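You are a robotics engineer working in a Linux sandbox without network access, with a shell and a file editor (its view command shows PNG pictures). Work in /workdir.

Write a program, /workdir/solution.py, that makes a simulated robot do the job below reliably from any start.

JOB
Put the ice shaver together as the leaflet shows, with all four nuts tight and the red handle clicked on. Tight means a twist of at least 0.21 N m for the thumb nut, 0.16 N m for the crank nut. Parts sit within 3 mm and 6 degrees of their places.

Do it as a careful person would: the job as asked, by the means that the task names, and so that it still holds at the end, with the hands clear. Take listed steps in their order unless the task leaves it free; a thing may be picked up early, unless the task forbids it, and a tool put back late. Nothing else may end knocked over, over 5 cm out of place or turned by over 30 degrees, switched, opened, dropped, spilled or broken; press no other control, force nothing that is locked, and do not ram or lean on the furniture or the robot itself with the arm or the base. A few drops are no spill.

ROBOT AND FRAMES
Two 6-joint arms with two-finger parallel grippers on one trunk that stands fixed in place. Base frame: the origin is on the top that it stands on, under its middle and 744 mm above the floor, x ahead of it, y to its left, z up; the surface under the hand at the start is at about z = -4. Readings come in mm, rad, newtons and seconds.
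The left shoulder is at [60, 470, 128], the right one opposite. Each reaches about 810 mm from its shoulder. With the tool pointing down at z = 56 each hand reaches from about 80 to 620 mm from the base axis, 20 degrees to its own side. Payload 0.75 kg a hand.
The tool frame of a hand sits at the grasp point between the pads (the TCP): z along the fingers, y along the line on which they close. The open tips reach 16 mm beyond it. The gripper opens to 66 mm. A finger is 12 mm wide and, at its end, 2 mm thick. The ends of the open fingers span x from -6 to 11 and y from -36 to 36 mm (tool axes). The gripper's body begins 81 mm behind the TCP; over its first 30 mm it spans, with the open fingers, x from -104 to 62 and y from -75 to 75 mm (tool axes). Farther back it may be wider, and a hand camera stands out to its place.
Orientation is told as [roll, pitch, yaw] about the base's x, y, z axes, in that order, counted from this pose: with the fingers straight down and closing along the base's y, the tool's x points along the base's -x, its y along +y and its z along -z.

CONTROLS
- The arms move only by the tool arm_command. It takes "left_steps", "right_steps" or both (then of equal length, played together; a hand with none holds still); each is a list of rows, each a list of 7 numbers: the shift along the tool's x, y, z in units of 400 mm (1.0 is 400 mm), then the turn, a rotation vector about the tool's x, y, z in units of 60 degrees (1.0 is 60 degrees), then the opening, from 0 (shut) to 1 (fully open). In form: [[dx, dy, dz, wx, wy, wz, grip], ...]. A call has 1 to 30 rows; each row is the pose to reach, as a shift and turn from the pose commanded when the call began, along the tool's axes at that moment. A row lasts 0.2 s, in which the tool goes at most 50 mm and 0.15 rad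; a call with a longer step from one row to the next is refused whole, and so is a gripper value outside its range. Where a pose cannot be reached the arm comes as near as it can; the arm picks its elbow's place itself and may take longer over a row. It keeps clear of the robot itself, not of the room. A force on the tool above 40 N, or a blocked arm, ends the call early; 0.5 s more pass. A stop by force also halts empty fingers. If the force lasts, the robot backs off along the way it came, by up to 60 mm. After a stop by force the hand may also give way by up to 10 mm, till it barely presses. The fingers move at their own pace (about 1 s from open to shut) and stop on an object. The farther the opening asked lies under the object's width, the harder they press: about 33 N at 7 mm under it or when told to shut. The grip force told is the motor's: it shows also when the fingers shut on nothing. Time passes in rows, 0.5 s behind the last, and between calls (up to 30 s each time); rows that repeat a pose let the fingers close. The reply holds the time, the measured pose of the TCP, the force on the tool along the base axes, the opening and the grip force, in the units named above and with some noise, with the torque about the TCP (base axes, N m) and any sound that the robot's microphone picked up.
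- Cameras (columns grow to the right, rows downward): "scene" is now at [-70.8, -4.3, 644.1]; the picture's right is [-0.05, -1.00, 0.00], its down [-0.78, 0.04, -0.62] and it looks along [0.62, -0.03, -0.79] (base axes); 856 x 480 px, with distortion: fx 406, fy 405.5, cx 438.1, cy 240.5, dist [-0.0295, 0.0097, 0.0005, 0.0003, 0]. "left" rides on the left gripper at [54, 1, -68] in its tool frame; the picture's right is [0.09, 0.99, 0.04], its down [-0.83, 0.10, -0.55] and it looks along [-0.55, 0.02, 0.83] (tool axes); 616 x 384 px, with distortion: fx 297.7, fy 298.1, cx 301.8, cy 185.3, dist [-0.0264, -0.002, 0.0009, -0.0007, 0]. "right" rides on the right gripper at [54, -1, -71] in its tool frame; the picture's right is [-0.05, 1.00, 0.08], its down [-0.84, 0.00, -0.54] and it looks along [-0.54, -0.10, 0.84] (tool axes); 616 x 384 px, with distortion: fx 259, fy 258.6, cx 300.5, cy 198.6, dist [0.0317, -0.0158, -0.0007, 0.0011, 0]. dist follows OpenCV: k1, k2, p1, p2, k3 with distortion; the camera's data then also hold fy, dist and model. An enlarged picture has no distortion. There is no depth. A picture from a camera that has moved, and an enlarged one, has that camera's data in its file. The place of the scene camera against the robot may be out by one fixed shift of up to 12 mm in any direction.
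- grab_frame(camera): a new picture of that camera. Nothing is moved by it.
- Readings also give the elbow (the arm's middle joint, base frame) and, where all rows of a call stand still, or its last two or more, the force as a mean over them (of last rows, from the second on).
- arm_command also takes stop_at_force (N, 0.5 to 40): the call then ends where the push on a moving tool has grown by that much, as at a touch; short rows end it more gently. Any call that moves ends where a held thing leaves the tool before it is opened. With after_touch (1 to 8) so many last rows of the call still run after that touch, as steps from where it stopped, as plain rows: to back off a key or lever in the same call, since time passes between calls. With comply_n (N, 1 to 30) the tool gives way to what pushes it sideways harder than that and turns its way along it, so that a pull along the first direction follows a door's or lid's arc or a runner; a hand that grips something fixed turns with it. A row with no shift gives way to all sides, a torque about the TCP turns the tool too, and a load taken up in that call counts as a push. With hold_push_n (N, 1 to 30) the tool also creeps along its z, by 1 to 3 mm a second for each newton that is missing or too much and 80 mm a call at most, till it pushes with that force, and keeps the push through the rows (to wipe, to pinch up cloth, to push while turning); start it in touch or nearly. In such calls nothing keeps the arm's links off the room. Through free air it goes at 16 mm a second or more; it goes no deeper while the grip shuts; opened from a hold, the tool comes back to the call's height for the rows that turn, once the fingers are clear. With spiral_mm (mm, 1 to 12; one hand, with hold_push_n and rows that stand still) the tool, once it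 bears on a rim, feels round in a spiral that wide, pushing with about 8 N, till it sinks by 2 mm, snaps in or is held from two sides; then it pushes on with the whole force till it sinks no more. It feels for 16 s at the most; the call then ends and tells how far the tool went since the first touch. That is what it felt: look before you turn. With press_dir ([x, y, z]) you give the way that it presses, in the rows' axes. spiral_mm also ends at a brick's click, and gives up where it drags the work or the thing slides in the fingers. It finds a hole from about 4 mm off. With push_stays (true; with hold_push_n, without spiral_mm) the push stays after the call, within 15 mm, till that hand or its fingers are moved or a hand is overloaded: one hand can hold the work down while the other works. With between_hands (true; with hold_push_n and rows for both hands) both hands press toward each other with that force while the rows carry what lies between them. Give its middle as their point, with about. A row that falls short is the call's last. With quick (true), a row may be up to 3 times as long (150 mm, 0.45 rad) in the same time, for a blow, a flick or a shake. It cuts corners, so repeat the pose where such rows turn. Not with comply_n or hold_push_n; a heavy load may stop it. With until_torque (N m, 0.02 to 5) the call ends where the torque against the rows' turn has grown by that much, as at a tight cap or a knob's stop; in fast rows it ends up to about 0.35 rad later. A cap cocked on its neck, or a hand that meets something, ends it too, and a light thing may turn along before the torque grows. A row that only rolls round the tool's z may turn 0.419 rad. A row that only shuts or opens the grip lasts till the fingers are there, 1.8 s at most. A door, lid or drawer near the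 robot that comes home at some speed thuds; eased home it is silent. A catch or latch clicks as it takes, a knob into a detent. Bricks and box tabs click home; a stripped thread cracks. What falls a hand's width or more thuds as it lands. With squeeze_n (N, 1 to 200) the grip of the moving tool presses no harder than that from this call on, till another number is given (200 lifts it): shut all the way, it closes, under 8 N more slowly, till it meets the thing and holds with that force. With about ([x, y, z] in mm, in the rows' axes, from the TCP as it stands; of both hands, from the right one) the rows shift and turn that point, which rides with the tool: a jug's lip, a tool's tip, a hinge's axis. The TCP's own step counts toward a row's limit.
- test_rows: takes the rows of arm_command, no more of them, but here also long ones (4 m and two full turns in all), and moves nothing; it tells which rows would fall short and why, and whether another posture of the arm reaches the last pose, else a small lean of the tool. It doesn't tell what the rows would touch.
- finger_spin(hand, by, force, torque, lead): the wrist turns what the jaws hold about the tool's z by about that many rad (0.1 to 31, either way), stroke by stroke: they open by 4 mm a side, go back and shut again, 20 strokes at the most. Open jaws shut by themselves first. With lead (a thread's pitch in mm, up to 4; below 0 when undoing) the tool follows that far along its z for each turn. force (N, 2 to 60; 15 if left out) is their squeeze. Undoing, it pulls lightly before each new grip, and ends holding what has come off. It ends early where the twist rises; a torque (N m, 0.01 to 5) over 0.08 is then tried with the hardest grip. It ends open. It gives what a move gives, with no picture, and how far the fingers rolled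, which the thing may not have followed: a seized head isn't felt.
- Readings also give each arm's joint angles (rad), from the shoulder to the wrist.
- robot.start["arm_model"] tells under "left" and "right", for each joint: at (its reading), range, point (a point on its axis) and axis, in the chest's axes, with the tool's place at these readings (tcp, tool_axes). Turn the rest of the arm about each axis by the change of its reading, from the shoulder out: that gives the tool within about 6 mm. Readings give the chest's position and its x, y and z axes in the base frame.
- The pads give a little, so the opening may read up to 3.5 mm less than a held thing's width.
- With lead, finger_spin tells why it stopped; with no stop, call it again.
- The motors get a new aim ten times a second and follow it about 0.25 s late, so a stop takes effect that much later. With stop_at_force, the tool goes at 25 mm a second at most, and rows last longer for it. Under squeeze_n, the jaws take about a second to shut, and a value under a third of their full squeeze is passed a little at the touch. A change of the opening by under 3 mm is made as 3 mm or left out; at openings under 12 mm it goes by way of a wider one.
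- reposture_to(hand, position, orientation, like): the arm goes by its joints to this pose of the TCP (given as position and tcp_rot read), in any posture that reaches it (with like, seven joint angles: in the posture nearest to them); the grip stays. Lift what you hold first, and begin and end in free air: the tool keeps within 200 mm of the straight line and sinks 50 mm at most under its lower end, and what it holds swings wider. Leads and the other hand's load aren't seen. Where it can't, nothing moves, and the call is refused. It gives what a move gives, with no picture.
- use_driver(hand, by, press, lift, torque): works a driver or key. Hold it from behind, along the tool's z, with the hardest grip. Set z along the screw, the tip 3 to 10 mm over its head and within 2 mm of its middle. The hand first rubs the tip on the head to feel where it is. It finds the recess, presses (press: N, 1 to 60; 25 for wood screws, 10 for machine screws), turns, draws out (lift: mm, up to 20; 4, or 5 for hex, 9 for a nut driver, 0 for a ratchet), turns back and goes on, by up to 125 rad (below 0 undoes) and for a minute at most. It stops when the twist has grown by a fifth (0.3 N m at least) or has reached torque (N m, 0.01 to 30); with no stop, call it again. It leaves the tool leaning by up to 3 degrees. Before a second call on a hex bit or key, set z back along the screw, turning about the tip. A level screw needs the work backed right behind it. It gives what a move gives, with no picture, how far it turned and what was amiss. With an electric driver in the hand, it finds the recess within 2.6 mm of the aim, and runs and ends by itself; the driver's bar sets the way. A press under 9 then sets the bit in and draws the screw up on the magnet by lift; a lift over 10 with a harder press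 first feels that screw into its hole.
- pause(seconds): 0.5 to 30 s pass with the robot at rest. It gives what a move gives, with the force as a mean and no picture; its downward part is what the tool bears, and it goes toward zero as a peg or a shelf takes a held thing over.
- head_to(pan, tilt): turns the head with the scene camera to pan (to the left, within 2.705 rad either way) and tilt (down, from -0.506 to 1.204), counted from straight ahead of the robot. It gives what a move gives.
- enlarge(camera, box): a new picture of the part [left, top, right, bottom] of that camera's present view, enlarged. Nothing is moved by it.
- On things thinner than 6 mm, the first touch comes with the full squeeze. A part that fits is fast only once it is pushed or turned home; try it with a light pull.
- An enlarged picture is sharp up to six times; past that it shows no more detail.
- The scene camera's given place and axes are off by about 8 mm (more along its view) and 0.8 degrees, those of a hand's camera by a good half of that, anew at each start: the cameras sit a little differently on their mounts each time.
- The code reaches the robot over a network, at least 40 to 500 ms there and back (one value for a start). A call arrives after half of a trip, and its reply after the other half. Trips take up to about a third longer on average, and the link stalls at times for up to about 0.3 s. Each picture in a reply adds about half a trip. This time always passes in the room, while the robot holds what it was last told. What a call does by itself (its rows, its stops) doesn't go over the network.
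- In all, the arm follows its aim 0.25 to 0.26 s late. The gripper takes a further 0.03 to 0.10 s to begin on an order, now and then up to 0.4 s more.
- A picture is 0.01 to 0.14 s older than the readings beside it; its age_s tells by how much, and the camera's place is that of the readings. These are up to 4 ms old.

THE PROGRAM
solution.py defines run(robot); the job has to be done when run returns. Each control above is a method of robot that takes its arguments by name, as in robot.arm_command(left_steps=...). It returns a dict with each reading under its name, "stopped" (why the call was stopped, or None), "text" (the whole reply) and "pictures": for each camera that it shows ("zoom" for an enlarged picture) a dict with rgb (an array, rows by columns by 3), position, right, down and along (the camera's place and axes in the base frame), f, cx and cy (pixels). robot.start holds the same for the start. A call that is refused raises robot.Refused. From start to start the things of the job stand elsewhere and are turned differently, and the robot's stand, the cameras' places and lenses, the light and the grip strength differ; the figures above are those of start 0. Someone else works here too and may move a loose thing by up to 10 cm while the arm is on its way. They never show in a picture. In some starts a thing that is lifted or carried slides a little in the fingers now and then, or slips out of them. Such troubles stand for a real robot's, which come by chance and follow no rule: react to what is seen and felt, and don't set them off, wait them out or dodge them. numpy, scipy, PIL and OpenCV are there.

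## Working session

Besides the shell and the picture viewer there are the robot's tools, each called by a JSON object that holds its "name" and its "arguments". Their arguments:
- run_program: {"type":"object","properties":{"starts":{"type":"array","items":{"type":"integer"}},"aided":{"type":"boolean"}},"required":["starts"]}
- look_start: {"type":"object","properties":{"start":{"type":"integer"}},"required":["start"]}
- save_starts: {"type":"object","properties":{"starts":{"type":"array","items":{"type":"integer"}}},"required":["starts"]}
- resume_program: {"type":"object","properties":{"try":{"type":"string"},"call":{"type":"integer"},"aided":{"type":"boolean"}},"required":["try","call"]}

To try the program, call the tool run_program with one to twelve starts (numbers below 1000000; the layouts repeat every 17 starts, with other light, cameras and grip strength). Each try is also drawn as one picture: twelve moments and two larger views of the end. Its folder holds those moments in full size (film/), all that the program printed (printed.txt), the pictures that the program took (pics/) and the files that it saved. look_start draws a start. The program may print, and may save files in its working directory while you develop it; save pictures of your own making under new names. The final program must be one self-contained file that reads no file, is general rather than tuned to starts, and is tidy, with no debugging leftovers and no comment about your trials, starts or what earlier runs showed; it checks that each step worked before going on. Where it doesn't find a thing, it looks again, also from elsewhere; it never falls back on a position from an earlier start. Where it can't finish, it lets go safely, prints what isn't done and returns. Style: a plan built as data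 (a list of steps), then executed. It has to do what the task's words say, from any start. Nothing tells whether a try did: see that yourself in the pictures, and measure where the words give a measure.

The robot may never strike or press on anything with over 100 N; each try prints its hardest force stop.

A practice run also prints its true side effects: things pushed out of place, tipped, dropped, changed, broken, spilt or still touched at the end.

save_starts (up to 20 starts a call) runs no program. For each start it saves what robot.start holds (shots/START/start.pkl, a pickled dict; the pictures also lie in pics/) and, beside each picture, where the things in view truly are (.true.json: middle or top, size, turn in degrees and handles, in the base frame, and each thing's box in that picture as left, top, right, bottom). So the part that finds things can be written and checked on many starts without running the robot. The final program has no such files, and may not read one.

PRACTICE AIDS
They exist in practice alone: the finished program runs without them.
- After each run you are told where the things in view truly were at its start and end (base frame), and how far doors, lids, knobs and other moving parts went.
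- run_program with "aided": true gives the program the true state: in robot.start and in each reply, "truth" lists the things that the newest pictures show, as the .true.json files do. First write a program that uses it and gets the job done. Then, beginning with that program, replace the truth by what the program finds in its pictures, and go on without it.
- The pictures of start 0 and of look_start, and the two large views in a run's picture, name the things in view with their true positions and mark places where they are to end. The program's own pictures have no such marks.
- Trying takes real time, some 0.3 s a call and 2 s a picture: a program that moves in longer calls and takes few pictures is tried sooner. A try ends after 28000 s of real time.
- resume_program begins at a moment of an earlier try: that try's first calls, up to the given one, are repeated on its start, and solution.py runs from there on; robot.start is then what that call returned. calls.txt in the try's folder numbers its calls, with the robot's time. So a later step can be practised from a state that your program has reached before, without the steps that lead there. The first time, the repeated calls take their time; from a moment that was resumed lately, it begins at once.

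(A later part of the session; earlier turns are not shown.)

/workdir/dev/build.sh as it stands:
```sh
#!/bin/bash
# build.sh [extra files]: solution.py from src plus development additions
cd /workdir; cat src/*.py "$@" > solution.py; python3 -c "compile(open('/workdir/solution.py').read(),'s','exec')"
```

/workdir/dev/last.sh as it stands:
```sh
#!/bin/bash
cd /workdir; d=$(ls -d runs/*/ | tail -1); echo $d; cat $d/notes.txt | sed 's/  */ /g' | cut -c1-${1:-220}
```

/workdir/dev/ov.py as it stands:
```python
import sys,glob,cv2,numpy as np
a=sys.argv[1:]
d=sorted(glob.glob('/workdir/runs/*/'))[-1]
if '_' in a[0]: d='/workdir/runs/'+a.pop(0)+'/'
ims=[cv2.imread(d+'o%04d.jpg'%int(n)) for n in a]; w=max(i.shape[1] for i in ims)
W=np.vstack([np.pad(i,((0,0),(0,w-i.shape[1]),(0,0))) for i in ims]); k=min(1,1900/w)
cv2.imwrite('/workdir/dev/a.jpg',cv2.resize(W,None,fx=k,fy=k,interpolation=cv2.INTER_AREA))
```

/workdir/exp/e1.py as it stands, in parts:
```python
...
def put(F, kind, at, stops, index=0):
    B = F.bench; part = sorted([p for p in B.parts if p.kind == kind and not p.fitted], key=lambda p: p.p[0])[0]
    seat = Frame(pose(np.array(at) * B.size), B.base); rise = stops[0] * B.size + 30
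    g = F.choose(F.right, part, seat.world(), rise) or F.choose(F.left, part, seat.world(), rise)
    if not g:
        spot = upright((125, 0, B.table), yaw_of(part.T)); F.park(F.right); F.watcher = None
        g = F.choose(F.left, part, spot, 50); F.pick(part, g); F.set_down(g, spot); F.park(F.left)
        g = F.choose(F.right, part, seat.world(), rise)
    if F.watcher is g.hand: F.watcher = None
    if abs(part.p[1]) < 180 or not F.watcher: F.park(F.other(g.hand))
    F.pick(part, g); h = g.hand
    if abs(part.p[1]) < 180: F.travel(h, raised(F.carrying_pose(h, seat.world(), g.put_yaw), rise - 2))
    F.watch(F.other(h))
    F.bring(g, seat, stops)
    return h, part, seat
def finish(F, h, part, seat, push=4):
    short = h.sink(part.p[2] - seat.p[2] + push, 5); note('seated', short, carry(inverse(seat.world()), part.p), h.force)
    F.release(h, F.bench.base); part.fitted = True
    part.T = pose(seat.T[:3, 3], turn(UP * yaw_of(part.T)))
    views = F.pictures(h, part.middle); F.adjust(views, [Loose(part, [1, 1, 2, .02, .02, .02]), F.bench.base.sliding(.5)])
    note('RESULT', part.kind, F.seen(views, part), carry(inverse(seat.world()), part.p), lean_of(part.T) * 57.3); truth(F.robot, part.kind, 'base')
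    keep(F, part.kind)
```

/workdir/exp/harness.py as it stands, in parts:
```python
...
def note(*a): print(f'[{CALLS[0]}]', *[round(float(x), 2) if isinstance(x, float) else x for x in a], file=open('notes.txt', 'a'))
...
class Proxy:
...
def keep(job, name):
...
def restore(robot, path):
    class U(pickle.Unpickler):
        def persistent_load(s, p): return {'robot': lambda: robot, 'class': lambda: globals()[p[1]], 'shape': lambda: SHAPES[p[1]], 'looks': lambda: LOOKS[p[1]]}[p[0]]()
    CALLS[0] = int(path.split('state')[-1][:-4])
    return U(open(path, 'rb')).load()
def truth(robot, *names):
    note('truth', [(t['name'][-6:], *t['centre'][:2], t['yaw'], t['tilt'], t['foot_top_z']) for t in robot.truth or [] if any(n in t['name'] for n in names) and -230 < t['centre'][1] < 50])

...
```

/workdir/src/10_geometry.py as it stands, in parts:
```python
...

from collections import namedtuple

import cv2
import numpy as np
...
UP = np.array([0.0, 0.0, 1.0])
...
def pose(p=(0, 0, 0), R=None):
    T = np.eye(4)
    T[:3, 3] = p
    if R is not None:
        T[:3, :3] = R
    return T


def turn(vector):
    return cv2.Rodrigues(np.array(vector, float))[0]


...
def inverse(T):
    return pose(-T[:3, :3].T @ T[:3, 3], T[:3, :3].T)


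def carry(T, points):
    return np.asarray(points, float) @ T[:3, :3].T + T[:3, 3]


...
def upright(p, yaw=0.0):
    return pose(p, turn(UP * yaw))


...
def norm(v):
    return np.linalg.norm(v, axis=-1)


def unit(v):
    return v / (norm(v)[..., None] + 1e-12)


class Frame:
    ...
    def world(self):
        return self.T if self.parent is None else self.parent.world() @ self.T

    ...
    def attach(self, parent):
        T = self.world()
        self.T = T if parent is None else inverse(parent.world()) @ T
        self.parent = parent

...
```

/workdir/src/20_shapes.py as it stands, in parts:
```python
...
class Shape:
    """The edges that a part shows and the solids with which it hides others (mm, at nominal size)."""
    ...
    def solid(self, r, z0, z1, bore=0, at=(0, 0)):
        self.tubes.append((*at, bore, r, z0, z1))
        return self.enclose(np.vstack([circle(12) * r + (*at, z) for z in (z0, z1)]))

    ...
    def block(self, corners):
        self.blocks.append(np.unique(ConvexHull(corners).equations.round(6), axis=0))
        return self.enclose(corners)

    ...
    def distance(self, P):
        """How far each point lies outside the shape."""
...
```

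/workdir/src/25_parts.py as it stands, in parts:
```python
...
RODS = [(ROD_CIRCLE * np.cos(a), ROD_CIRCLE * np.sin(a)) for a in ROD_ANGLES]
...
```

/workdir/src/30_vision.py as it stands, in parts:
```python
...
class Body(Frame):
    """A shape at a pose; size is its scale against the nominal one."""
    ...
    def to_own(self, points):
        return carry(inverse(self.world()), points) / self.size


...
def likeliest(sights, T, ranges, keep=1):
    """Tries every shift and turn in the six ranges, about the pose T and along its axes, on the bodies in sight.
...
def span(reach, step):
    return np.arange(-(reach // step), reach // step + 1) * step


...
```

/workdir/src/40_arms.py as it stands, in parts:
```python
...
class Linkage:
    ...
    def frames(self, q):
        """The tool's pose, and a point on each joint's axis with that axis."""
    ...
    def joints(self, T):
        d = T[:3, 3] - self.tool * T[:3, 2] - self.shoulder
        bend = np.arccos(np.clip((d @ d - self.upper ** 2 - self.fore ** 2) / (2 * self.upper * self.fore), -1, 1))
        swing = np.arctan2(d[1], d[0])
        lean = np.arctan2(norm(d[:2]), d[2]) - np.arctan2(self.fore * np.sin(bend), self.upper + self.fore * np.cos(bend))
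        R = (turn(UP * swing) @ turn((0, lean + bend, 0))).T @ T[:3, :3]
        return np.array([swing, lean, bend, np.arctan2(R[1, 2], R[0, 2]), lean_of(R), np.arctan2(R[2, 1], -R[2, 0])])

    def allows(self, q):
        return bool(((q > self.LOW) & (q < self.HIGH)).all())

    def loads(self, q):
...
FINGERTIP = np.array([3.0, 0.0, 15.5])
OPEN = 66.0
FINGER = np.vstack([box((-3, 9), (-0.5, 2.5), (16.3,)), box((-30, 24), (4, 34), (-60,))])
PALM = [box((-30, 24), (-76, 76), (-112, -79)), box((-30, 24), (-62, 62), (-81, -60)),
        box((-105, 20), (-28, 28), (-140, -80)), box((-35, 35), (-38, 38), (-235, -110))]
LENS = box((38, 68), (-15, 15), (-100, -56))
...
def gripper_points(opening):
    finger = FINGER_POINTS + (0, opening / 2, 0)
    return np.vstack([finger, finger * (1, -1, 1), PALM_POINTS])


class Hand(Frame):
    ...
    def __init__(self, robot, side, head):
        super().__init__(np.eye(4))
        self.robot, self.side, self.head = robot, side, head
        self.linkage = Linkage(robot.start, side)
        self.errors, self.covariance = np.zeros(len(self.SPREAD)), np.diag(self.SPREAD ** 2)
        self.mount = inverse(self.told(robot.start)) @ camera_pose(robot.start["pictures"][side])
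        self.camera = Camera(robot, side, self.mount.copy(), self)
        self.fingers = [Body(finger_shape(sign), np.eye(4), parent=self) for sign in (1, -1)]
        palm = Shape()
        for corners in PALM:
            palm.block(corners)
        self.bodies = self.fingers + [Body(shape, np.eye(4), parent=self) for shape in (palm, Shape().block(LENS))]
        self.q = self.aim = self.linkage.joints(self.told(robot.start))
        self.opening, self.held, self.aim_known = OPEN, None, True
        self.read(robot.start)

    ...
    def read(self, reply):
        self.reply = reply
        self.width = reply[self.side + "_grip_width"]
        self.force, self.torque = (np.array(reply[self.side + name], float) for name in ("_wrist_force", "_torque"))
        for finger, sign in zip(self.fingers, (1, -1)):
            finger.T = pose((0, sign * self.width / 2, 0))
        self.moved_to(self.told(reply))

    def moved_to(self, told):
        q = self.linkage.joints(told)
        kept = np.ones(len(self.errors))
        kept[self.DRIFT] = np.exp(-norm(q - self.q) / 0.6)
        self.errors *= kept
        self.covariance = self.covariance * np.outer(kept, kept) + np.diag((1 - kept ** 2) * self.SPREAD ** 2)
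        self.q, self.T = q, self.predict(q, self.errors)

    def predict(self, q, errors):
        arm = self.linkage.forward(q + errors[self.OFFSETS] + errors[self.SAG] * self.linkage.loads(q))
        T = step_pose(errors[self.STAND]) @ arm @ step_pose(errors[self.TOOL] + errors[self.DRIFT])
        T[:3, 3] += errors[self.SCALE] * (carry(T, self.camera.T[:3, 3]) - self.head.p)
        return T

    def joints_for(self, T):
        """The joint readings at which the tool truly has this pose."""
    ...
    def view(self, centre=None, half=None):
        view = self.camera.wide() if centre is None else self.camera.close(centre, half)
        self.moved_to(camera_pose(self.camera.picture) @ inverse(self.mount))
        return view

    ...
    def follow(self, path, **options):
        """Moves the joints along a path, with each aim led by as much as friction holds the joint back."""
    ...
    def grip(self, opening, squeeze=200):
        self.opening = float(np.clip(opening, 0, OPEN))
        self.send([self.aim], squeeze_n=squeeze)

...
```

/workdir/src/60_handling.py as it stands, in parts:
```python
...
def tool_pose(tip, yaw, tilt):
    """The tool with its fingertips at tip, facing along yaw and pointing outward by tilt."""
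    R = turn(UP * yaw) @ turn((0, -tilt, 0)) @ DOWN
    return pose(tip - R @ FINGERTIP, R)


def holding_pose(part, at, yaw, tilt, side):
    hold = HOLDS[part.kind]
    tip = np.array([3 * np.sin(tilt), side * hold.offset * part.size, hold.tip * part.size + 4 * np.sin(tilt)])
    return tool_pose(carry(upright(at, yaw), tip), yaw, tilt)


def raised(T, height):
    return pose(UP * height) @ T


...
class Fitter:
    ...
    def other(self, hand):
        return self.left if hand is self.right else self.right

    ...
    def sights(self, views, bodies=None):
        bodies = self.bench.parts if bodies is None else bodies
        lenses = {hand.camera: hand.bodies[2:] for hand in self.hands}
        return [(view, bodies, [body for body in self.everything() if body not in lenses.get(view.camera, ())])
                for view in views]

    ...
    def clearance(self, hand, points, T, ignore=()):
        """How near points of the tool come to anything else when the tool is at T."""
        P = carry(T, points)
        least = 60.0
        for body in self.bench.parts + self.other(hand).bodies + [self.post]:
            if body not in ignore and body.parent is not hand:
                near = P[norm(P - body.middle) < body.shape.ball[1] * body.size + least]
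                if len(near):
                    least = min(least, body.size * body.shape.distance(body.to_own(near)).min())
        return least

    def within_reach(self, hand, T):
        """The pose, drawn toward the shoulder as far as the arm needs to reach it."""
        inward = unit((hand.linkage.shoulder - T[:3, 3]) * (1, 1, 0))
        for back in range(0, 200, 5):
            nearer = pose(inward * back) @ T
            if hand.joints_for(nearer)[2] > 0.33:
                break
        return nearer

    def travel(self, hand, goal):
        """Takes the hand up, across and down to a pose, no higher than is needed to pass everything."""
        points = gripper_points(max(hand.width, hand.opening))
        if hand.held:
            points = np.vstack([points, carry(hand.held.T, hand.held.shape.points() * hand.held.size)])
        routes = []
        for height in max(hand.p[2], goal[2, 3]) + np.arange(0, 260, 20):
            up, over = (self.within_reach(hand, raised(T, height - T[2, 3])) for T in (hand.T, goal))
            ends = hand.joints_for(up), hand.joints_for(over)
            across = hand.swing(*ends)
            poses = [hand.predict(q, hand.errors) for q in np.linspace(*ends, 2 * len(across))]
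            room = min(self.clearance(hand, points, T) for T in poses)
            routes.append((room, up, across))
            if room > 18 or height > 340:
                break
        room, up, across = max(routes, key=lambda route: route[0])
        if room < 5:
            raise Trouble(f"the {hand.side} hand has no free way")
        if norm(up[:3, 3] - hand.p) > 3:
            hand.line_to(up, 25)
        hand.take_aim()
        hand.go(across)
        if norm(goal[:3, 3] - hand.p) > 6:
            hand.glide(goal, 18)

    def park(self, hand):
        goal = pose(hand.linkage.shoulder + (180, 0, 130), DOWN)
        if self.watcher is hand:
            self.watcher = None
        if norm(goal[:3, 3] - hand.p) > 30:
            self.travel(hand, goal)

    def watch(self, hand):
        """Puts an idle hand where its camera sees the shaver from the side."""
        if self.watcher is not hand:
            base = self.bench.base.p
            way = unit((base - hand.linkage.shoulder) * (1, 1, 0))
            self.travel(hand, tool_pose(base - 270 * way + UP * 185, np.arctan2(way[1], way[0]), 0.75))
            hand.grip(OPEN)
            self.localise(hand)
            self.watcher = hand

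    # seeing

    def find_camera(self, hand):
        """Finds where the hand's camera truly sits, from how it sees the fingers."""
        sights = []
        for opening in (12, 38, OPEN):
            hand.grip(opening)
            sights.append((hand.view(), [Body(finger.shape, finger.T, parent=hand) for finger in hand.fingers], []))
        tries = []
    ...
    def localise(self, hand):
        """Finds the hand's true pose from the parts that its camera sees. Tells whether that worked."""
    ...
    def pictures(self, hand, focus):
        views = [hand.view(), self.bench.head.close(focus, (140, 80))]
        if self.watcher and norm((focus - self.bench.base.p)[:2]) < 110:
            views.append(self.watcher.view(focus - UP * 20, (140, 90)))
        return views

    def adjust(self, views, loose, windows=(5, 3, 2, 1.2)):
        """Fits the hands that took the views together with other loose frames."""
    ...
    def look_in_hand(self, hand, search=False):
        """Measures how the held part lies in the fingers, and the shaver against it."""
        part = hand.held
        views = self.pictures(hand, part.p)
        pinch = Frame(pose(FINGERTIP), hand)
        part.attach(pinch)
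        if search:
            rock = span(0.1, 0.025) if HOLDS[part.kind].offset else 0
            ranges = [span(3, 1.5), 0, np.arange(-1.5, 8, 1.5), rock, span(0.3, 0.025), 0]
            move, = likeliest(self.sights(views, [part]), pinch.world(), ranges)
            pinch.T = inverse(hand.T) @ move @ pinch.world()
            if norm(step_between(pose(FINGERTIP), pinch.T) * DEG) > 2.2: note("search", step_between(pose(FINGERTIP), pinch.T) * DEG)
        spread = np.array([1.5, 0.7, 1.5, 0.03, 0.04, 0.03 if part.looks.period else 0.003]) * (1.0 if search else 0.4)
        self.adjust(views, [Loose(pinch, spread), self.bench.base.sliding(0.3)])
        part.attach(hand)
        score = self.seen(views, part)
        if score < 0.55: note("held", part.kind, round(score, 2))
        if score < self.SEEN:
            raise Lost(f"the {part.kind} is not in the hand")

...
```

View /workdir/dev/a.jpg

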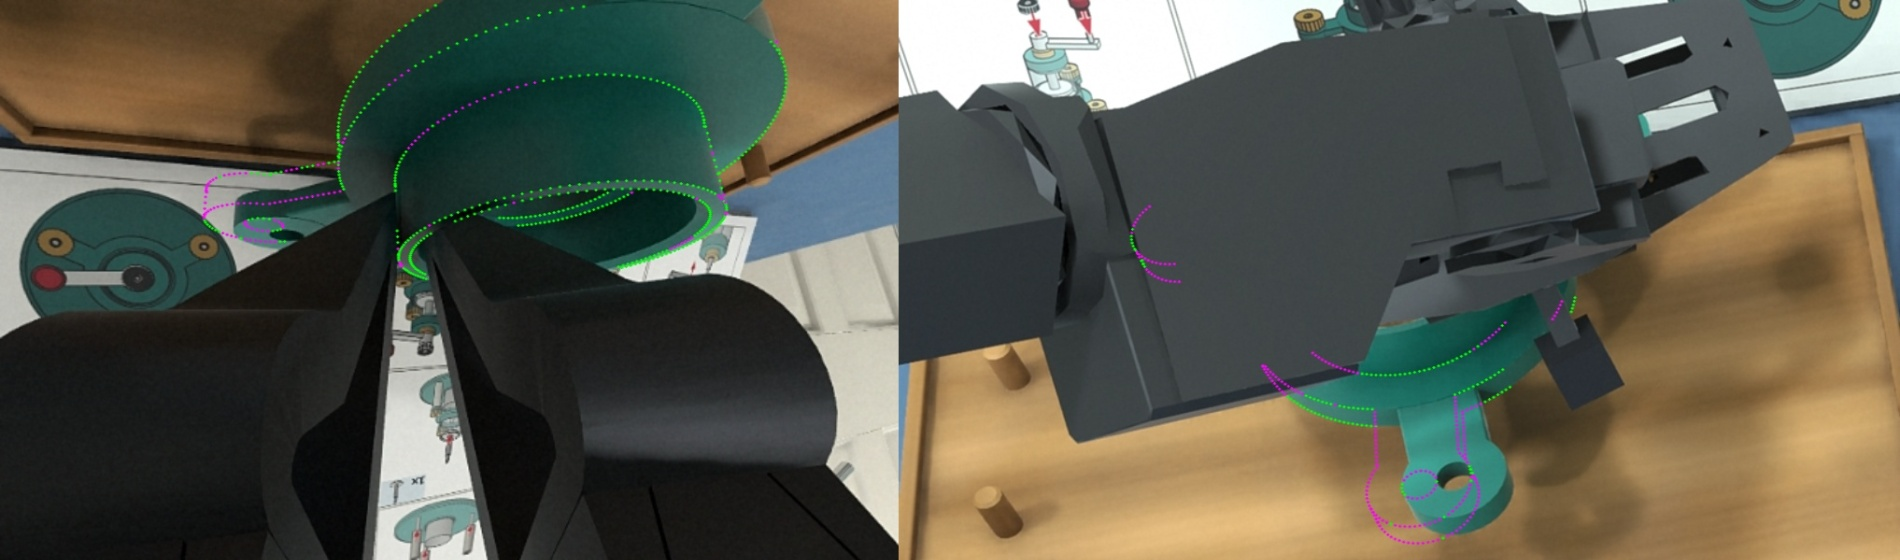

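```bash
cd /workdir; python3 - <<'EOF'
p='src/40_arms.py'; s=open(p).read()
s=s.replace('''        return bool(((q > self.LOW) & (q < self.HIGH)).all())
''','''        """Whether the joints are within range, with the elbow not stuck out past the side of the bench."""
        outward = self.upper * np.sin(q[1]) * np.sin(q[0]) * np.sign(self.shoulder[1])
        return bool(((q > self.LOW) & (q < self.HIGH)).all()) and outward < 45

    def spine(self, q):
        """Points along the middle of the upper arm and the forearm."""
        points = self.frames(q)[1]
        return np.vstack([np.linspace(points[1], points[2], 8), np.linspace(points[2], points[3], 10)])
''')
s=s.replace('''        self.bodies = self.fingers + [Body(shape, np.eye(4), parent=self) for shape in (palm, Shape().block(LENS))]
''','''        self.forearm = Body(Shape().solid(LINK, -self.linkage.fore, 30), np.eye(4), parent=self)
        self.bodies = self.fingers + [Body(shape, np.eye(4), parent=self) for shape in (palm, Shape().block(LENS))]
        self.bodies.append(self.forearm)
''')
s=s.replace('''        self.q, self.T = q, self.predict(q, self.errors)
''','''        self.q, self.T = q, self.predict(q, self.errors)
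        self.forearm.T = pose(-UP * self.linkage.tool, turn(-UP * q[5]) @ turn((0, -q[4], 0)))
''')
s=s.replace("OPEN = 66.0\n","OPEN = 66.0\nLINK = 45.0\n")
open(p,'w').write(s)
p='src/60_handling.py'; s=open(p).read()
s=s.replace('''    tip = np.array([3 * np.sin(tilt), side''','''    tip = np.array([6.5 * np.tan(tilt), side''')
s=s.replace('''        """How near points of the tool come to anything else when the tool is at T."""
        P = carry(T, points)
        least = 60.0
        for body in self.bench.parts + self.other(hand).bodies + [self.post]:
            if body not in ignore and body.parent is not hand:
                near = P[norm(P - body.middle) < body.shape.ball[1] * body.size + least]
                if len(near):
                    least = min(least, body.size * body.shape.distance(body.to_own(near)).min())
        return least
''','''        """How near the arm and the given points of the tool come to anything else when the tool is at T."""
        spine = hand.linkage.spine(hand.linkage.joints(T))
        P, girth = np.vstack([carry(T, points), spine]), np.repeat([0, LINK + 10], [len(points), len(spine)])
        least = 60.0
        for body in self.bench.parts + self.other(hand).bodies + [self.post]:
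            if body not in ignore and body.parent is not hand:
                near = norm(P - body.middle) - girth < body.shape.ball[1] * body.size + least
                if near.any():
                    least = min(least, (body.size * body.shape.distance(body.to_own(P[near])) - girth[near]).min())
        return least
''')
i=s.index("    def watch(self"); j=s.index("    # seeing")
s=s[:i]+'''    def watch(self, hand):
        """Puts an idle hand where its camera sees the shaver from the side."""
        if self.watcher is hand:
            return
        base = self.bench.base.p
        way = base - hand.linkage.shoulder
        for aside, tilt in product(np.arange(0, 1.3, 0.15), (0.75, 0.55)):
            yaw = np.arctan2(way[1], way[0]) - aside * np.sign(way[1])
            goal = tool_pose(carry(upright(base, yaw), (-360 * tilt, 0, 185)), yaw, tilt)
            if hand.linkage.allows(hand.joints_for(goal)) and self.clearance(hand, gripper_points(OPEN), goal) > 35:
                self.travel(hand, goal)
                hand.grip(OPEN)
                self.watcher = hand if self.localise(hand) else None
                return

'''+s[j:]
s=s.replace('''        spread = np.array([1.5, 0.7''','''            if part.kind == "deck":
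                move, = likeliest(self.sights(views, [part]), part.world(), [0, 0, 0, 0, 0, span(0.3, 0.012)])
                part.T = inverse(pinch.world()) @ move @ part.world()
        spread = np.array([1.5, 0.7''')
open(p,'w').write(s)
p='src/10_geometry.py'; s=open(p).read()
s=s.replace("from collections import namedtuple\n","from collections import namedtuple\nfrom itertools import product\n")
open(p,'w').write(s)
EOF
cat > exp/r.py <<'EOF'
def run(robot):
    robot = Proxy(robot); F = restore(robot,'/workdir/runs/018_start16/state330.pkl'); B=F.bench
    F.post=Body(Shape().solid(55, -20, 75).solid(30, 0, 600, 0, (-15, 0)), np.eye(4))
    for h in F.hands: h.forearm = Body(Shape().solid(LINK, -h.linkage.fore, 30), np.eye(4), parent=h); h.bodies.append(h.forearm); h.read(h.reply)
    try:
        F.park(F.right)
        finish(F,*put(F,'deck',(0,0,95),(22,)))
    except Exception as e: note(traceback.format_exc()[-600:])
EOF
dev/build.sh exp/harness.py exp/e1.py exp/r.py
```

```text
(no output)
```

{"name": "resume_program", "arguments": {"try": "018_start16", "call": 330, "aided": true}}

```text
start 16: the program ran to its end; ended at 431 s after 18 calls; force stops 0; side effects: shaver deck is still touched; picture: runs/020_start16/film.png
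truly, at the start (base frame, mm): shaver base middle [384.0, -79.0, 55.0], turned -104.0 degrees; steel ice cup middle [309.0, 69.0, 31.0], turned -121.0 degrees; shaver leg middle [470.0, 309.0, 45.0], turned -155.0 degrees; shaver leg middle [424.0, 298.0, 45.0], turned -117.0 degrees; shaver leg middle [368.0, 272.0, 45.0], turned -110.0 degrees; shaver deck middle [436.0, 174.0, 18.0], turned 93.0 degrees; grating disc middle [457.0, -280.0, 13.0], turned -127.0 degrees; ice chamber middle [461.0, -383.0, 36.0], turned -100.0 degrees; spiked pusher middle [461.0, -450.0, 64.0], turned 128.0 degrees; chamber head middle [385.0, -363.0, 16.0], turned -113.0 degrees; brass bush middle [392.0, -276.0, 16.0], turned -91.0 degrees; crank arm middle [327.0, -303.0, 26.0], turned -89.0 degrees; thumb nut middle [281.0, 274.0, 12.0], turned -50.0 degrees; thumb nut middle [284.0, 215.0, 12.0], turned 155.0 degrees; thumb nut middle [333.0, -381.0, 12.0], turned 33.0 degrees; crank nut middle [308.0, 140.0, 12.0], turned 139.0 degrees
truly, at the end (base frame, mm): shaver base middle [384.0, -79.0, 55.0], turned -104.0 degrees; steel ice cup middle [385.0, -77.0, 39.0], turned -138.0 degrees; shaver leg middle [333.0, -133.0, 53.0], turned 100.0 degrees; shaver leg middle [363.0, -7.0, 53.0], turned 124.0 degrees; shaver deck middle [378.0, -61.0, 156.0], turned 16.0 degrees; grating disc middle [457.0, -280.0, 13.0], turned -127.0 degrees; ice chamber middle [461.0, -383.0, 36.0], turned -100.0 degrees; spiked pusher middle [461.0, -450.0, 64.0], turned 128.0 degrees; chamber head middle [385.0, -363.0, 16.0], turned -113.0 degrees; brass bush middle [392.0, -276.0, 16.0], turned -91.0 degrees; crank arm middle [327.0, -303.0, 26.0], turned -89.0 degrees; thumb nut middle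 [282.0, 274.0, 12.0], turned -50.0 degrees; thumb nut middle [284.0, 215.0, 12.0], turned 155.0 degrees; thumb nut middle [333.0, -381.0, 12.0], turned 33.0 degrees; crank nut middle [309.0, 139.0, 12.0], turned 139.0 degrees; crank handle middle [321.0, -475.0, 26.0], turned -98.0 degrees
```

```bash
cd /workdir; dev/last.sh
```

```text
runs/020_start16/
[332] choose right deck inf [ 0. 17.01 -180. ]
[332] choose left deck 3.7 [ 40. 17.01 -60. ]
[341] at grasp -1.7 [ 1.7 -0.37 0.77 0.18 0.36 -0.03]
[342] gripped 4.7 4.3 24.2
[345] search [ 1.5 -0. 3. -5.73 -1.43 0. ]
[345] fit left[-0.1 -0.1 0.2 0. -0. 0. ] pinch[ 0.2 -0.5 -4.4 3. 1.1 -1. ] base[0. 0. 0. 0. 0. 0.]
[348] Traceback (most recent call last):
 File "solution.py", line 1462, in run
 finish(F,*put(F,'deck',(0,0,95),(22,)))
 ~~~^^^^^^^^^^^^^^^^^^^^^^^^^
 File "solution.py", line 1446, in put
 F.watch(F.other(h))
 ~~~~~~~^^^^^^^^^^^^
 File "solution.py", line 1145, in watch
 self.travel(hand, goal)
 ~~~~~~~~~~~^^^^^^^^^^^^
 File "solution.py", line 1124, in travel
 hand.go(across)
 ~~~~~~~^^^^^^^^
 File "solution.py", line 820, in go
 raise Trouble(f"the {self.side} arm does not reach there")
<run_path>.Trouble: the right arm does not reach there
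```

```bash
cd /workdir; python3 - <<'EOF'
p='src/60_handling.py'; s=open(p).read()
i=s.index("    def within_reach(self"); j=s.index("    def travel(")
s=s[:i]+'''    def within_reach(self, hand, T):
        """The pose, shifted toward or away from the shoulder as far as the arm needs to reach it."""
        inward = unit((hand.linkage.shoulder - T[:3, 3]) * (1, 1, 0))
        for shift in sorted(range(-120, 200, 5), key=abs):
            q = hand.joints_for(pose(inward * shift) @ T)
            if q[2] > 0.33 and hand.linkage.allows(q):
                return pose(inward * shift) @ T
        return T

'''+s[j:]
s=s.replace('''            room = min(self.clearance(hand, points, T) for T in poses)
''','''            room = min(self.clearance(hand, points, T) for T in poses) if hand.linkage.allows(ends[1]) else 0
''')
s=s.replace("if hand.linkage.allows(hand.joints_for(goal)) and self","if hand.linkage.allows(hand.joints_for(raised(goal, 60))) and self")
open(p,'w').write(s)
EOF
dev/build.sh exp/harness.py exp/e1.py exp/r.py
```

```text
(no output)
```

{"name": "resume_program", "arguments": {"try": "018_start16", "call": 330, "aided": true}}

```text
start 16: the program ran to its end; ended at 456 s after 48 calls; force stops 0; side effects: none; picture: runs/021_start16/film.png
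truly, at the start (base frame, mm): shaver base middle [384.0, -79.0, 55.0], turned -104.0 degrees; steel ice cup middle [309.0, 69.0, 31.0], turned -121.0 degrees; shaver leg middle [470.0, 309.0, 45.0], turned -155.0 degrees; shaver leg middle [424.0, 298.0, 45.0], turned -117.0 degrees; shaver leg middle [368.0, 272.0, 45.0], turned -110.0 degrees; shaver deck middle [436.0, 174.0, 18.0], turned 93.0 degrees; grating disc middle [457.0, -280.0, 13.0], turned -127.0 degrees; ice chamber middle [461.0, -383.0, 36.0], turned -100.0 degrees; spiked pusher middle [461.0, -450.0, 64.0], turned 128.0 degrees; chamber head middle [385.0, -363.0, 16.0], turned -113.0 degrees; brass bush middle [392.0, -276.0, 16.0], turned -91.0 degrees; crank arm middle [327.0, -303.0, 26.0], turned -89.0 degrees; thumb nut middle [281.0, 274.0, 12.0], turned -50.0 degrees; thumb nut middle [284.0, 215.0, 12.0], turned 155.0 degrees; thumb nut middle [333.0, -381.0, 12.0], turned 33.0 degrees; crank nut middle [308.0, 140.0, 12.0], turned 139.0 degrees
truly, at the end (base frame, mm): shaver base middle [384.0, -79.0, 55.0], turned -104.0 degrees; steel ice cup middle [385.0, -77.0, 39.0], turned -138.0 degrees; shaver leg middle [333.0, -133.0, 53.0], turned 101.0 degrees; shaver leg middle [364.0, -8.0, 53.0], turned 124.0 degrees; shaver leg middle [456.0, -97.0, 53.0], turned 129.0 degrees; shaver deck middle [379.0, -62.0, 106.0], turned 16.0 degrees; grating disc middle [457.0, -280.0, 13.0], turned -127.0 degrees; ice chamber middle [461.0, -383.0, 36.0], turned -100.0 degrees; spiked pusher middle [461.0, -450.0, 64.0], turned 128.0 degrees; chamber head middle [385.0, -363.0, 16.0], turned -113.0 degrees; brass bush middle [392.0, -276.0, 16.0], turned -91.0 degrees; crank arm middle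 [327.0, -303.0, 26.0], turned -89.0 degrees; thumb nut middle [282.0, 274.0, 12.0], turned -50.0 degrees; thumb nut middle [284.0, 215.0, 12.0], turned 155.0 degrees; thumb nut middle [333.0, -381.0, 12.0], turned 33.0 degrees; crank nut middle [309.0, 140.0, 12.0], turned 139.0 degrees
```

```bash
cd /workdir; dev/last.sh
```

```text
runs/021_start16/
[332] choose right deck inf [ 0. 17.01 -180. ]
[332] choose left deck 3.7 [ 40. 17.01 -60. ]
[342] at grasp -1.2 [ 1.55 -0.89 0.15 0. 0.46 -0.02]
[344] gripped 4.3 4.3 24.0
[347] search [ 1.5 0. 3. -5.73 -0. -0. ]
[347] fit left[-0.4 0.2 0.3 0. -0. 0. ] pinch[-0.6 -0.7 -3.4 3.6 0. -1.7] base[0. 0. 0. 0. 0. 0.]
[351] localise right 0.05 0.69 [-0.69 -0.82 -0.36 -0.05 -0.06 0.04]
[357] fit right[-0. -0.1 0.4 0. -0.1 0. ] left[ 0.3 0.5 -0.9 0.2 -0.2 -0.1] pinch[-0.1 0.2 1.9 -0.8 0.1 0.1] base[-0. -0.1 0. -0. -0. -0. ]
[365] over the seat [-1. -0.8 25.24] 0.38
[370] over the seat [-0.28 -0.11 26.03] 0.43
[371] entered -0.8 [ 0.45 -1.14 15.18] [-1.6 2.5 0. ]
[372] seated 4.42 [1.19 0.01 0.29] [ 1.5 -2.3 7.2]
[378] RESULT deck 0.58 [ 0.76 -0.06 0.56] 0.06
[378] truth [('r base', 384.0, -79.0, -104.0, 0, [-3.0, 114.0]), ('r deck', 379.0, -62.0, 16.0, 0, [93.0, 119.0])]
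[378] === STATE deck t 433.2 cpu 5
```

```bash
cd /workdir; sed -i 's/key=lambda p: p.p\[0\])\[0\]/key=lambda p: p.p[index])[0]/' exp/e1.py; cat > exp/r.py <<'EOF'
def run(robot):
    robot = Proxy(robot); F = restore(robot,'/workdir/runs/021_start16/state378.pkl'); B=F.bench
    try:
        h,part,seat=put(F,'thumb nut',(*RODS[2],103),(14,),1)
        F.cur=(h,part,seat); F.look_in_hand(h); truth(robot,'nut'); keep(F,'nut on')
        for k in range(4):
            r=robot.finger_spin(hand=h.side,by=20,force=15,torque=0.3,lead=1.25); h.read(r)
            note(carry(inverse(seat.world()),part.p),h.q[5],h.width,h.force,h.torque,r['t']); v=F.pictures(h,seat.p); F.adjust(v,[]); truth(robot,'nut')
    except Exception as e: note(traceback.format_exc()[-600:])
EOF
dev/build.sh exp/harness.py exp/e1.py exp/r.py
```

```text
(no output)
```

{"name": "resume_program", "arguments": {"try": "021_start16", "call": 378, "aided": true}}

```text
start 16: the program ran to its end; ended at 663 s after 63 calls; force stops 0; side effects: shaver nut2 is still touched; picture: runs/022_start16/film.png
truly, at the start (base frame, mm): shaver base middle [384.0, -79.0, 55.0], turned -104.0 degrees; steel ice cup middle [309.0, 69.0, 31.0], turned -121.0 degrees; shaver leg middle [470.0, 309.0, 45.0], turned -155.0 degrees; shaver leg middle [424.0, 298.0, 45.0], turned -117.0 degrees; shaver leg middle [368.0, 272.0, 45.0], turned -110.0 degrees; shaver deck middle [436.0, 174.0, 18.0], turned 93.0 degrees; grating disc middle [457.0, -280.0, 13.0], turned -127.0 degrees; ice chamber middle [461.0, -383.0, 36.0], turned -100.0 degrees; spiked pusher middle [461.0, -450.0, 64.0], turned 128.0 degrees; chamber head middle [385.0, -363.0, 16.0], turned -113.0 degrees; brass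 bush middle [392.0, -276.0, 16.0], turned -91.0 degrees; crank arm middle [327.0, -303.0, 26.0], turned -89.0 degrees; thumb nut middle [281.0, 274.0, 12.0], turned -50.0 degrees; thumb nut middle [284.0, 215.0, 12.0], turned 155.0 degrees; thumb nut middle [333.0, -381.0, 12.0], turned 33.0 degrees; crank nut middle [308.0, 140.0, 12.0], turned 139.0 degrees
truly, at the end (base frame, mm): shaver base middle [384.0, -79.0, 55.0], turned -104.0 degrees; steel ice cup middle [385.0, -77.0, 39.0], turned -138.0 degrees; shaver leg middle [333.0, -133.0, 53.0], turned 101.0 degrees; shaver leg middle [364.0, -8.0, 53.0], turned 124.0 degrees; shaver leg middle [456.0, -97.0, 53.0], turned 129.0 degrees; shaver deck middle [379.0, -62.0, 106.0], turned 17.0 degrees; grating disc middle [457.0, -280.0, 13.0], turned -127.0 degrees; ice chamber middle [461.0, -383.0, 36.0], turned -100.0 degrees; spiked pusher middle [461.0, -450.0, 64.0], turned 128.0 degrees; chamber head middle [385.0, -363.0, 16.0], turned -113.0 degrees; brass bush middle [392.0, -276.0, 16.0], turned -91.0 degrees; crank arm middle [327.0, -303.0, 26.0], turned -89.0 degrees; thumb nut middle [282.0, 274.0, 12.0], turned -50.0 degrees; thumb nut middle [284.0, 215.0, 12.0], turned 155.0 degrees; thumb nut middle [333.0, -132.0, 116.0], turned 66.0 degrees; crank nut middle [309.0, 140.0, 12.0], turned 139.0 degrees
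```

```bash
cd /workdir; dev/last.sh 500
```

```text
runs/022_start16/
[378] choose right thumb nut 5.2 [ 0. -135. 60.]
[387] seen thumb nut 0.54
[390] seen thumb nut 0.51
[391] at grasp -1.0 [ 1.14 -0.85 1.05 -0.03 0.15 -0.14]
[394] gripped 26.7 28.0 23.8
[397] search [-0. 0. -1.5 -0. -4.3 0. ]
[397] fit right[-0.1 -0. 0.2 0.1 -0. -0.1] pinch[ 1.4 0. -0.4 -0.3 4.8 0. ] base[0. 0. 0. 0. 0. 0.]
[397] held thumb nut 0.43
[401] localise left 0.04 0.57 [ 0.57 0.19 -1.17 -0.03 -0. 0.03]
[407] search [-1.5 0. -0. 0. -4.3 0. ]
[407] fit right[-0.1 -0.3 0.1 -0.1 0. 0. ] left[-0.3 0.1 0.9 0. 0. 0.1] pinch[ 0.2 0.1 0.7 -1. 1.3 -0. ] base[-0. 0. -0. -0. 0. 0.1]
[407] held thumb nut 0.47
[412] fit right[-0.1 -0.1 0.3 0.1 -0. 0. ] left[ 0.1 0.1 0.1 0. -0. 0.1] pinch[ 0.2 -0.1 0.3 0.9 1.3 0. ] base[ 0.1 0. -0. -0. 0. -0. ]
[412] held thumb nut 0.51
[412] over the seat [ 0.79 0.48 17.73] 2.07
[416] fit right[ 0. 0. -0. 0. -0. 0.] left[ 0. 0. 0. -0. -0. 0.] pinch[ 0.1 -0.1 0.1 0.7 1.1 0. ] base[-0. 0. -0. 0. 0. -0.]
[416] held thumb nut 0.5
[416] over the seat [ 0.9 0.22 17.58] 3.28
[421] held thumb nut 0.5
[421] over the seat [ 0.5 0.44 17.56] 3.71
[422] entered 1.0 [0.27 0.23 9.04] [-2.9 -4.4 1.7]
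[425] fit right[ 0.1 0.2 -0. 0. -0. 0. ] left[ 0.1 -0. 0. -0. -0. 0. ] pinch[-0. 0.1 0.2 -0.7 -3. 0. ] base[ 0. -0. -0. 0. -0. -0.]
[425] held thumb nut 0.5
[425] truth [('mb nut', 333.0, -132.0, -133.0, 0, [109.0, 124.0])]
[425] === STATE nut on t 509.3 cpu 4
[426] !! finger_spin None ['fingers rolled: 2.845', 'strokes: 5']
[426] [-2.15 3.34 1.83] 3.06 65.7 [-2.6 -3. 1.2] [0.13 0. 0.07] 574.9
[429] truth [('mb nut', 333.0, -132.0, 66.0, 0, [108.0, 123.0])]
[430] !! finger_spin the arm has no room for the strokes ['fingers rolled: 0.052', 'strokes: 3', 'stopped: the arm has no room for the strokes']
[430] [-2.19 0.53 1.2 ] 3.06 26.7 [-2.1 -1.1 0.6] [ 0.1 -0.05 0.06] 607.0
[433] truth [('mb nut', 333.0, -132.0, 66.0, 0, [108.0, 123.0])]
[434] !! finger_spin the arm has no room for the strokes ['fingers rolled: 0.052', 'strokes: 3', 'stopped: the arm has no room for the strokes']
[434] [-1.12 -0.56 1.39] 3.06 26.4 [-0.4 0.9 1.3] [-0.04 -0.15 0.05] 631.1
[437] truth [('mb nut', 333.0, -132.0, 66.0, 0, [108.0, 123.0])]
[438] !! finger_spin the arm has no room for the strokes ['fingers rolled: 0.052', 'strokes: 3', 'stopped: the arm has no room for the strokes']
[438] [-1.01 -0.89 1.05] 3.05 25.7 [2.6 4.7 2.1] [-0.15 -0.07 0.16] 662.6
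[441] truth [('mb nut', 333.0, -132.0, 66.0, 0, [108.0, 123.0])]
```

```bash
cd /workdir; python3 dev/ov.py 390 421 429
```

```text
(no output)
```

View /workdir/dev/a.jpg

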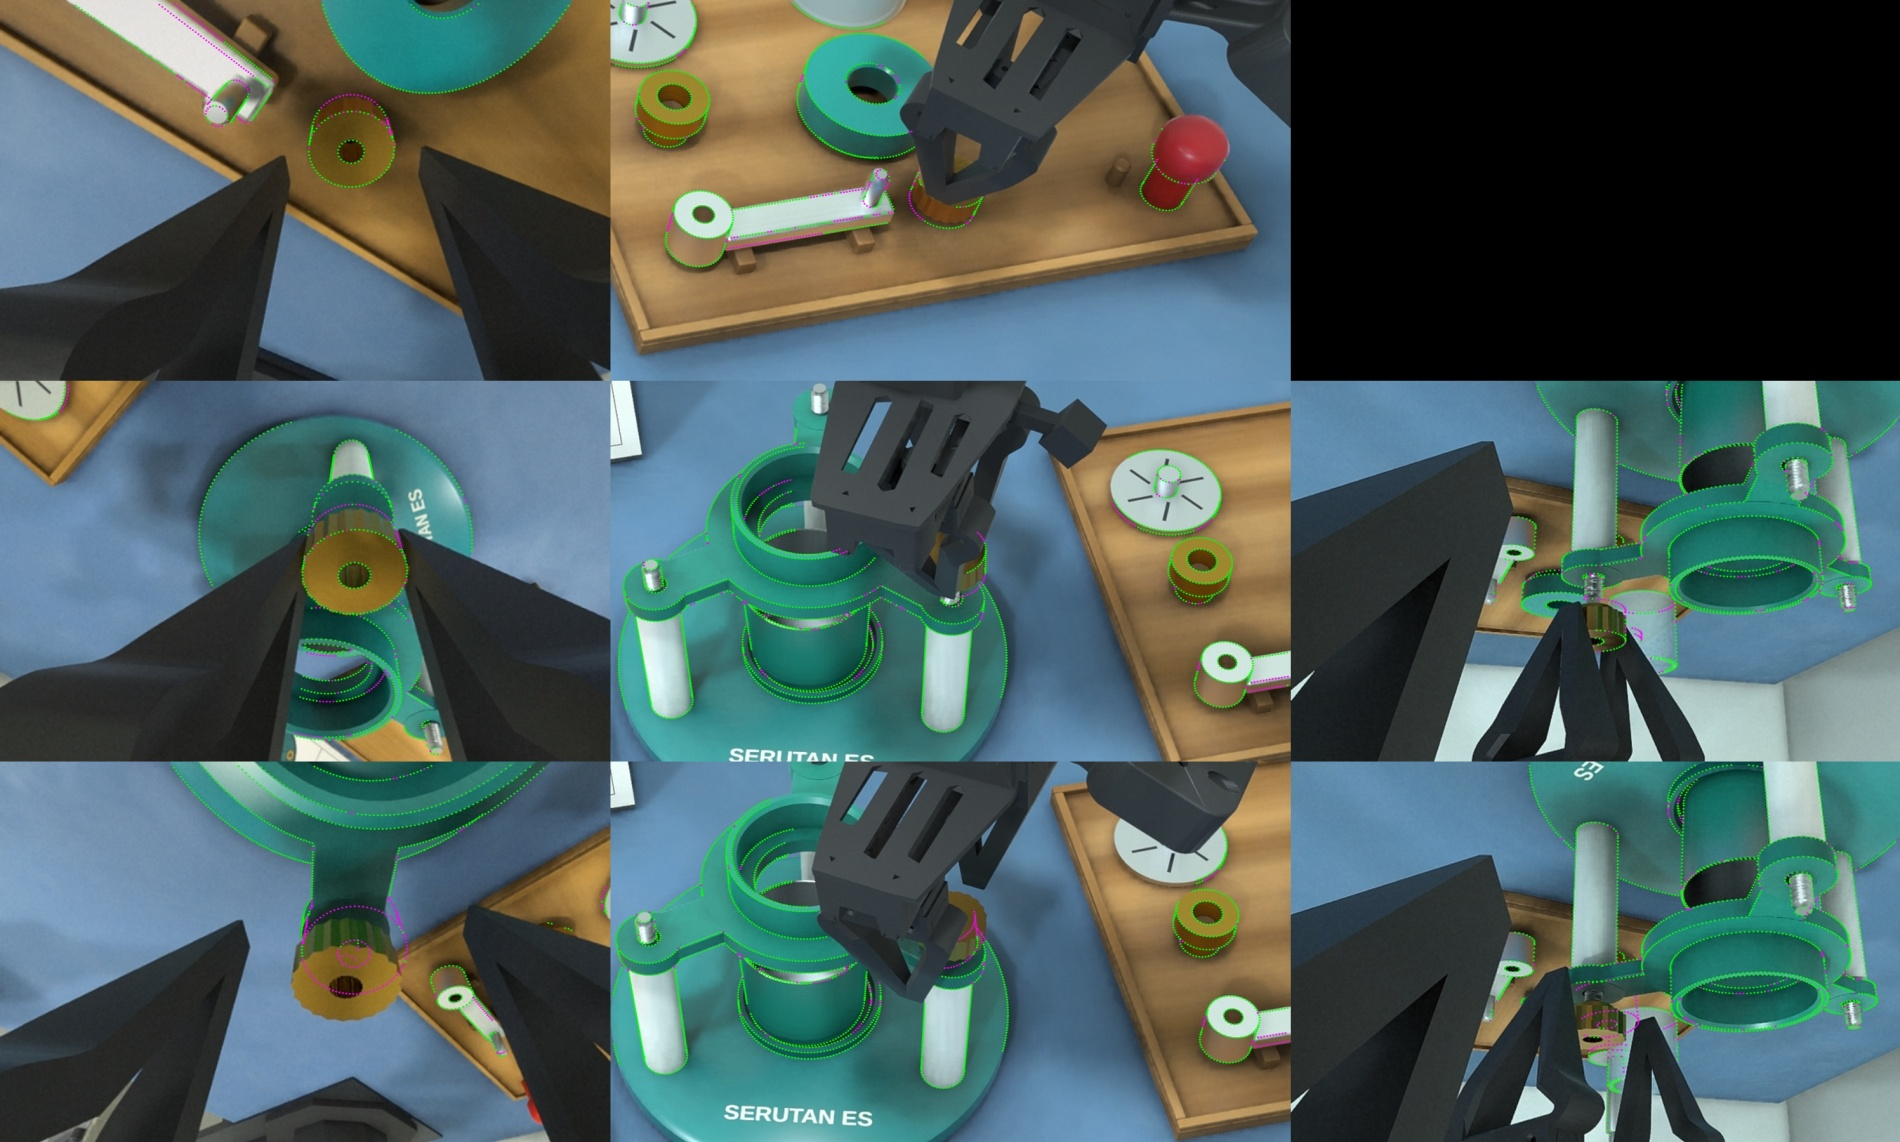

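```bash
cd /workdir; cat > exp/r.py <<'EOF'
def about(axis,T,angle,drop=0): return pose(axis-UP*drop)@upright((0,0,0),angle)@pose(-axis)@T
def run(robot):
    robot = Proxy(robot); F = restore(robot,'/workdir/runs/022_start16/state425.pkl'); B=F.bench; h,part,seat=F.cur
    try:
        def arc(T,a,drop=0,pace=.3,**o):
            n=int(abs(a)/pace)+1
            return h.follow([h.joints_for(about(seat.p,T,a*k/n,drop*k/n)) for k in range(1,n+1)],**o)
        def tell(w): h.view(); note(w,carry(inverse(seat.world()),carry(h.T,FINGERTIP)),round(h.q[5],2),'lag',round((h.aim-h.q)[5]*1e3),h.width,h.reply['right_grip_force'],h.force,h.torque,h.reply['t'],[(t['yaw'],t['foot_top_z'][0]) for t in robot.truth if ('nut' in t['name'] or 'base' in t['name']) and -230<t['centre'][1]<50])
        a=2.7-h.q[5]; arc(h.T,-a,a*.2); tell('first'); z=8-a*.2; h.held=None; part.attach(B.base)
        for k in range(9):
            h.grip(36); T=holding_pose(part,seat.p+UP*max(z,0),h.q[0]+2.6,0,1)
            arc(about(seat.p,T,-5.2),5.2,0,.38); h.grip(0,8); tell('gripped'); drop=min(max(z,0),5.2*.2)
            st=arc(T,-5.2,drop,.25,until_torque=.2); tell('turned'); z-=drop
            if st: break
        keep(F,'snug')
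    except Exception as e: note(traceback.format_exc()[-600:])
EOF
dev/build.sh exp/harness.py exp/e1.py exp/r.py
```

```text
(no output)
```

{"name": "resume_program", "arguments": {"try": "022_start16", "call": 425, "aided": true}}

```text
start 16: the program ran to its end; ended at 510 s after 1 calls; force stops 0; side effects: shaver nut2 is still touched; picture: runs/023_start16/film.png
truly, at the start (base frame, mm): shaver base middle [384.0, -79.0, 55.0], turned -104.0 degrees; steel ice cup middle [309.0, 69.0, 31.0], turned -121.0 degrees; shaver leg middle [470.0, 309.0, 45.0], turned -155.0 degrees; shaver leg middle [424.0, 298.0, 45.0], turned -117.0 degrees; shaver leg middle [368.0, 272.0, 45.0], turned -110.0 degrees; shaver deck middle [436.0, 174.0, 18.0], turned 93.0 degrees; grating disc middle [457.0, -280.0, 13.0], turned -127.0 degrees; ice chamber middle [461.0, -383.0, 36.0], turned -100.0 degrees; spiked pusher middle [461.0, -450.0, 64.0], turned 128.0 degrees; chamber head middle [385.0, -363.0, 16.0], turned -113.0 degrees; brass bush middle [392.0, -276.0, 16.0], turned -91.0 degrees; crank arm middle [327.0, -303.0, 26.0], turned -89.0 degrees; thumb nut middle [281.0, 274.0, 12.0], turned -50.0 degrees; thumb nut middle [284.0, 215.0, 12.0], turned 155.0 degrees; thumb nut middle [333.0, -381.0, 12.0], turned 33.0 degrees; crank nut middle [308.0, 140.0, 12.0], turned 139.0 degrees
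truly, at the end (base frame, mm): shaver base middle [384.0, -79.0, 55.0], turned -104.0 degrees; steel ice cup middle [385.0, -77.0, 39.0], turned -138.0 degrees; shaver leg middle [333.0, -133.0, 53.0], turned 101.0 degrees; shaver leg middle [364.0, -8.0, 53.0], turned 124.0 degrees; shaver leg middle [456.0, -97.0, 53.0], turned 129.0 degrees; shaver deck middle [379.0, -62.0, 106.0], turned 16.0 degrees; grating disc middle [457.0, -280.0, 13.0], turned -127.0 degrees; ice chamber middle [461.0, -383.0, 36.0], turned -100.0 degrees; spiked pusher middle [461.0, -450.0, 64.0], turned 128.0 degrees; chamber head middle [385.0, -363.0, 16.0], turned -113.0 degrees; brass bush middle [392.0, -276.0, 16.0], turned -91.0 degrees; crank arm middle [327.0, -303.0, 26.0], turned -89.0 degrees; thumb nut middle [282.0, 274.0, 12.0], turned -50.0 degrees; thumb nut middle [284.0, 215.0, 12.0], turned 155.0 degrees; thumb nut middle [333.0, -132.0, 116.0], turned -133.0 degrees; crank nut middle [309.0, 140.0, 12.0], turned 139.0 degrees
```

```bash
cd /workdir; dev/last.sh 400
```

```text
runs/023_start16/
[426] o)
 ~~~~~^^^^^^^^^^^^^^
 File "solution.py", line 785, in send
 self.read(self.robot.arm_command(**{self.side + "_steps": rows.tolist()}, **options))
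 ~~~~~~~~~~~~~~~~~~~~~~^^^^^^^^^^^^^^^^^^^^^^^^^^^^^^^^^^^^^^^^^^^^^^^^^^^^
 File "solution.py", line 1390, in call
 r = getattr(s.robot, name)(**k)
 ~~~~~~~~~~~~^^
Refused: row 1 steps farther than a row can; nothing moved
```

```bash
cd /workdir; sed -i 's/for k in range(1,n+1)\],\*\*o)/for k in range(1,n+1)],quick=True,**o)/' exp/r.py; dev/build.sh exp/harness.py exp/e1.py exp/r.py
```

```text
(no output)
```

{"name": "resume_program", "arguments": {"try": "022_start16", "call": 425, "aided": true}}

```text
start 16: the program ran to its end; ended at 513 s after 4 calls; force stops 0; side effects: the hand isn't clear of shaver deck; picture: runs/024_start16/film.png
truly, at the start (base frame, mm): shaver base middle [384.0, -79.0, 55.0], turned -104.0 degrees; steel ice cup middle [309.0, 69.0, 31.0], turned -121.0 degrees; shaver leg middle [470.0, 309.0, 45.0], turned -155.0 degrees; shaver leg middle [424.0, 298.0, 45.0], turned -117.0 degrees; shaver leg middle [368.0, 272.0, 45.0], turned -110.0 degrees; shaver deck middle [436.0, 174.0, 18.0], turned 93.0 degrees; grating disc middle [457.0, -280.0, 13.0], turned -127.0 degrees; ice chamber middle [461.0, -383.0, 36.0], turned -100.0 degrees; spiked pusher middle [461.0, -450.0, 64.0], turned 128.0 degrees; chamber head middle [385.0, -363.0, 16.0], turned -113.0 degrees; brass bush middle [392.0, -276.0, 16.0], turned -91.0 degrees; crank arm middle [327.0, -303.0, 26.0], turned -89.0 degrees; thumb nut middle [281.0, 274.0, 12.0], turned -50.0 degrees; thumb nut middle [284.0, 215.0, 12.0], turned 155.0 degrees; thumb nut middle [333.0, -381.0, 12.0], turned 33.0 degrees; crank nut middle [308.0, 140.0, 12.0], turned 139.0 degrees
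truly, at the end (base frame, mm): shaver base middle [384.0, -79.0, 55.0], turned -104.0 degrees; steel ice cup middle [385.0, -77.0, 39.0], turned -138.0 degrees; shaver leg middle [333.0, -133.0, 53.0], turned 101.0 degrees; shaver leg middle [364.0, -8.0, 53.0], turned 124.0 degrees; shaver leg middle [456.0, -97.0, 53.0], turned 129.0 degrees; shaver deck middle [379.0, -62.0, 106.0], turned 16.0 degrees; grating disc middle [457.0, -280.0, 13.0], turned -127.0 degrees; ice chamber middle [461.0, -383.0, 36.0], turned -100.0 degrees; spiked pusher middle [461.0, -450.0, 64.0], turned 128.0 degrees; chamber head middle [385.0, -363.0, 16.0], turned -113.0 degrees; brass bush middle [392.0, -276.0, 16.0], turned -91.0 degrees; crank arm middle [327.0, -303.0, 26.0], turned -89.0 degrees; thumb nut middle [282.0, 274.0, 12.0], turned -50.0 degrees; thumb nut middle [284.0, 215.0, 12.0], turned 155.0 degrees; thumb nut middle [333.0, -132.0, 116.0], turned 64.0 degrees; crank nut middle [309.0, 140.0, 12.0], turned 139.0 degrees
```

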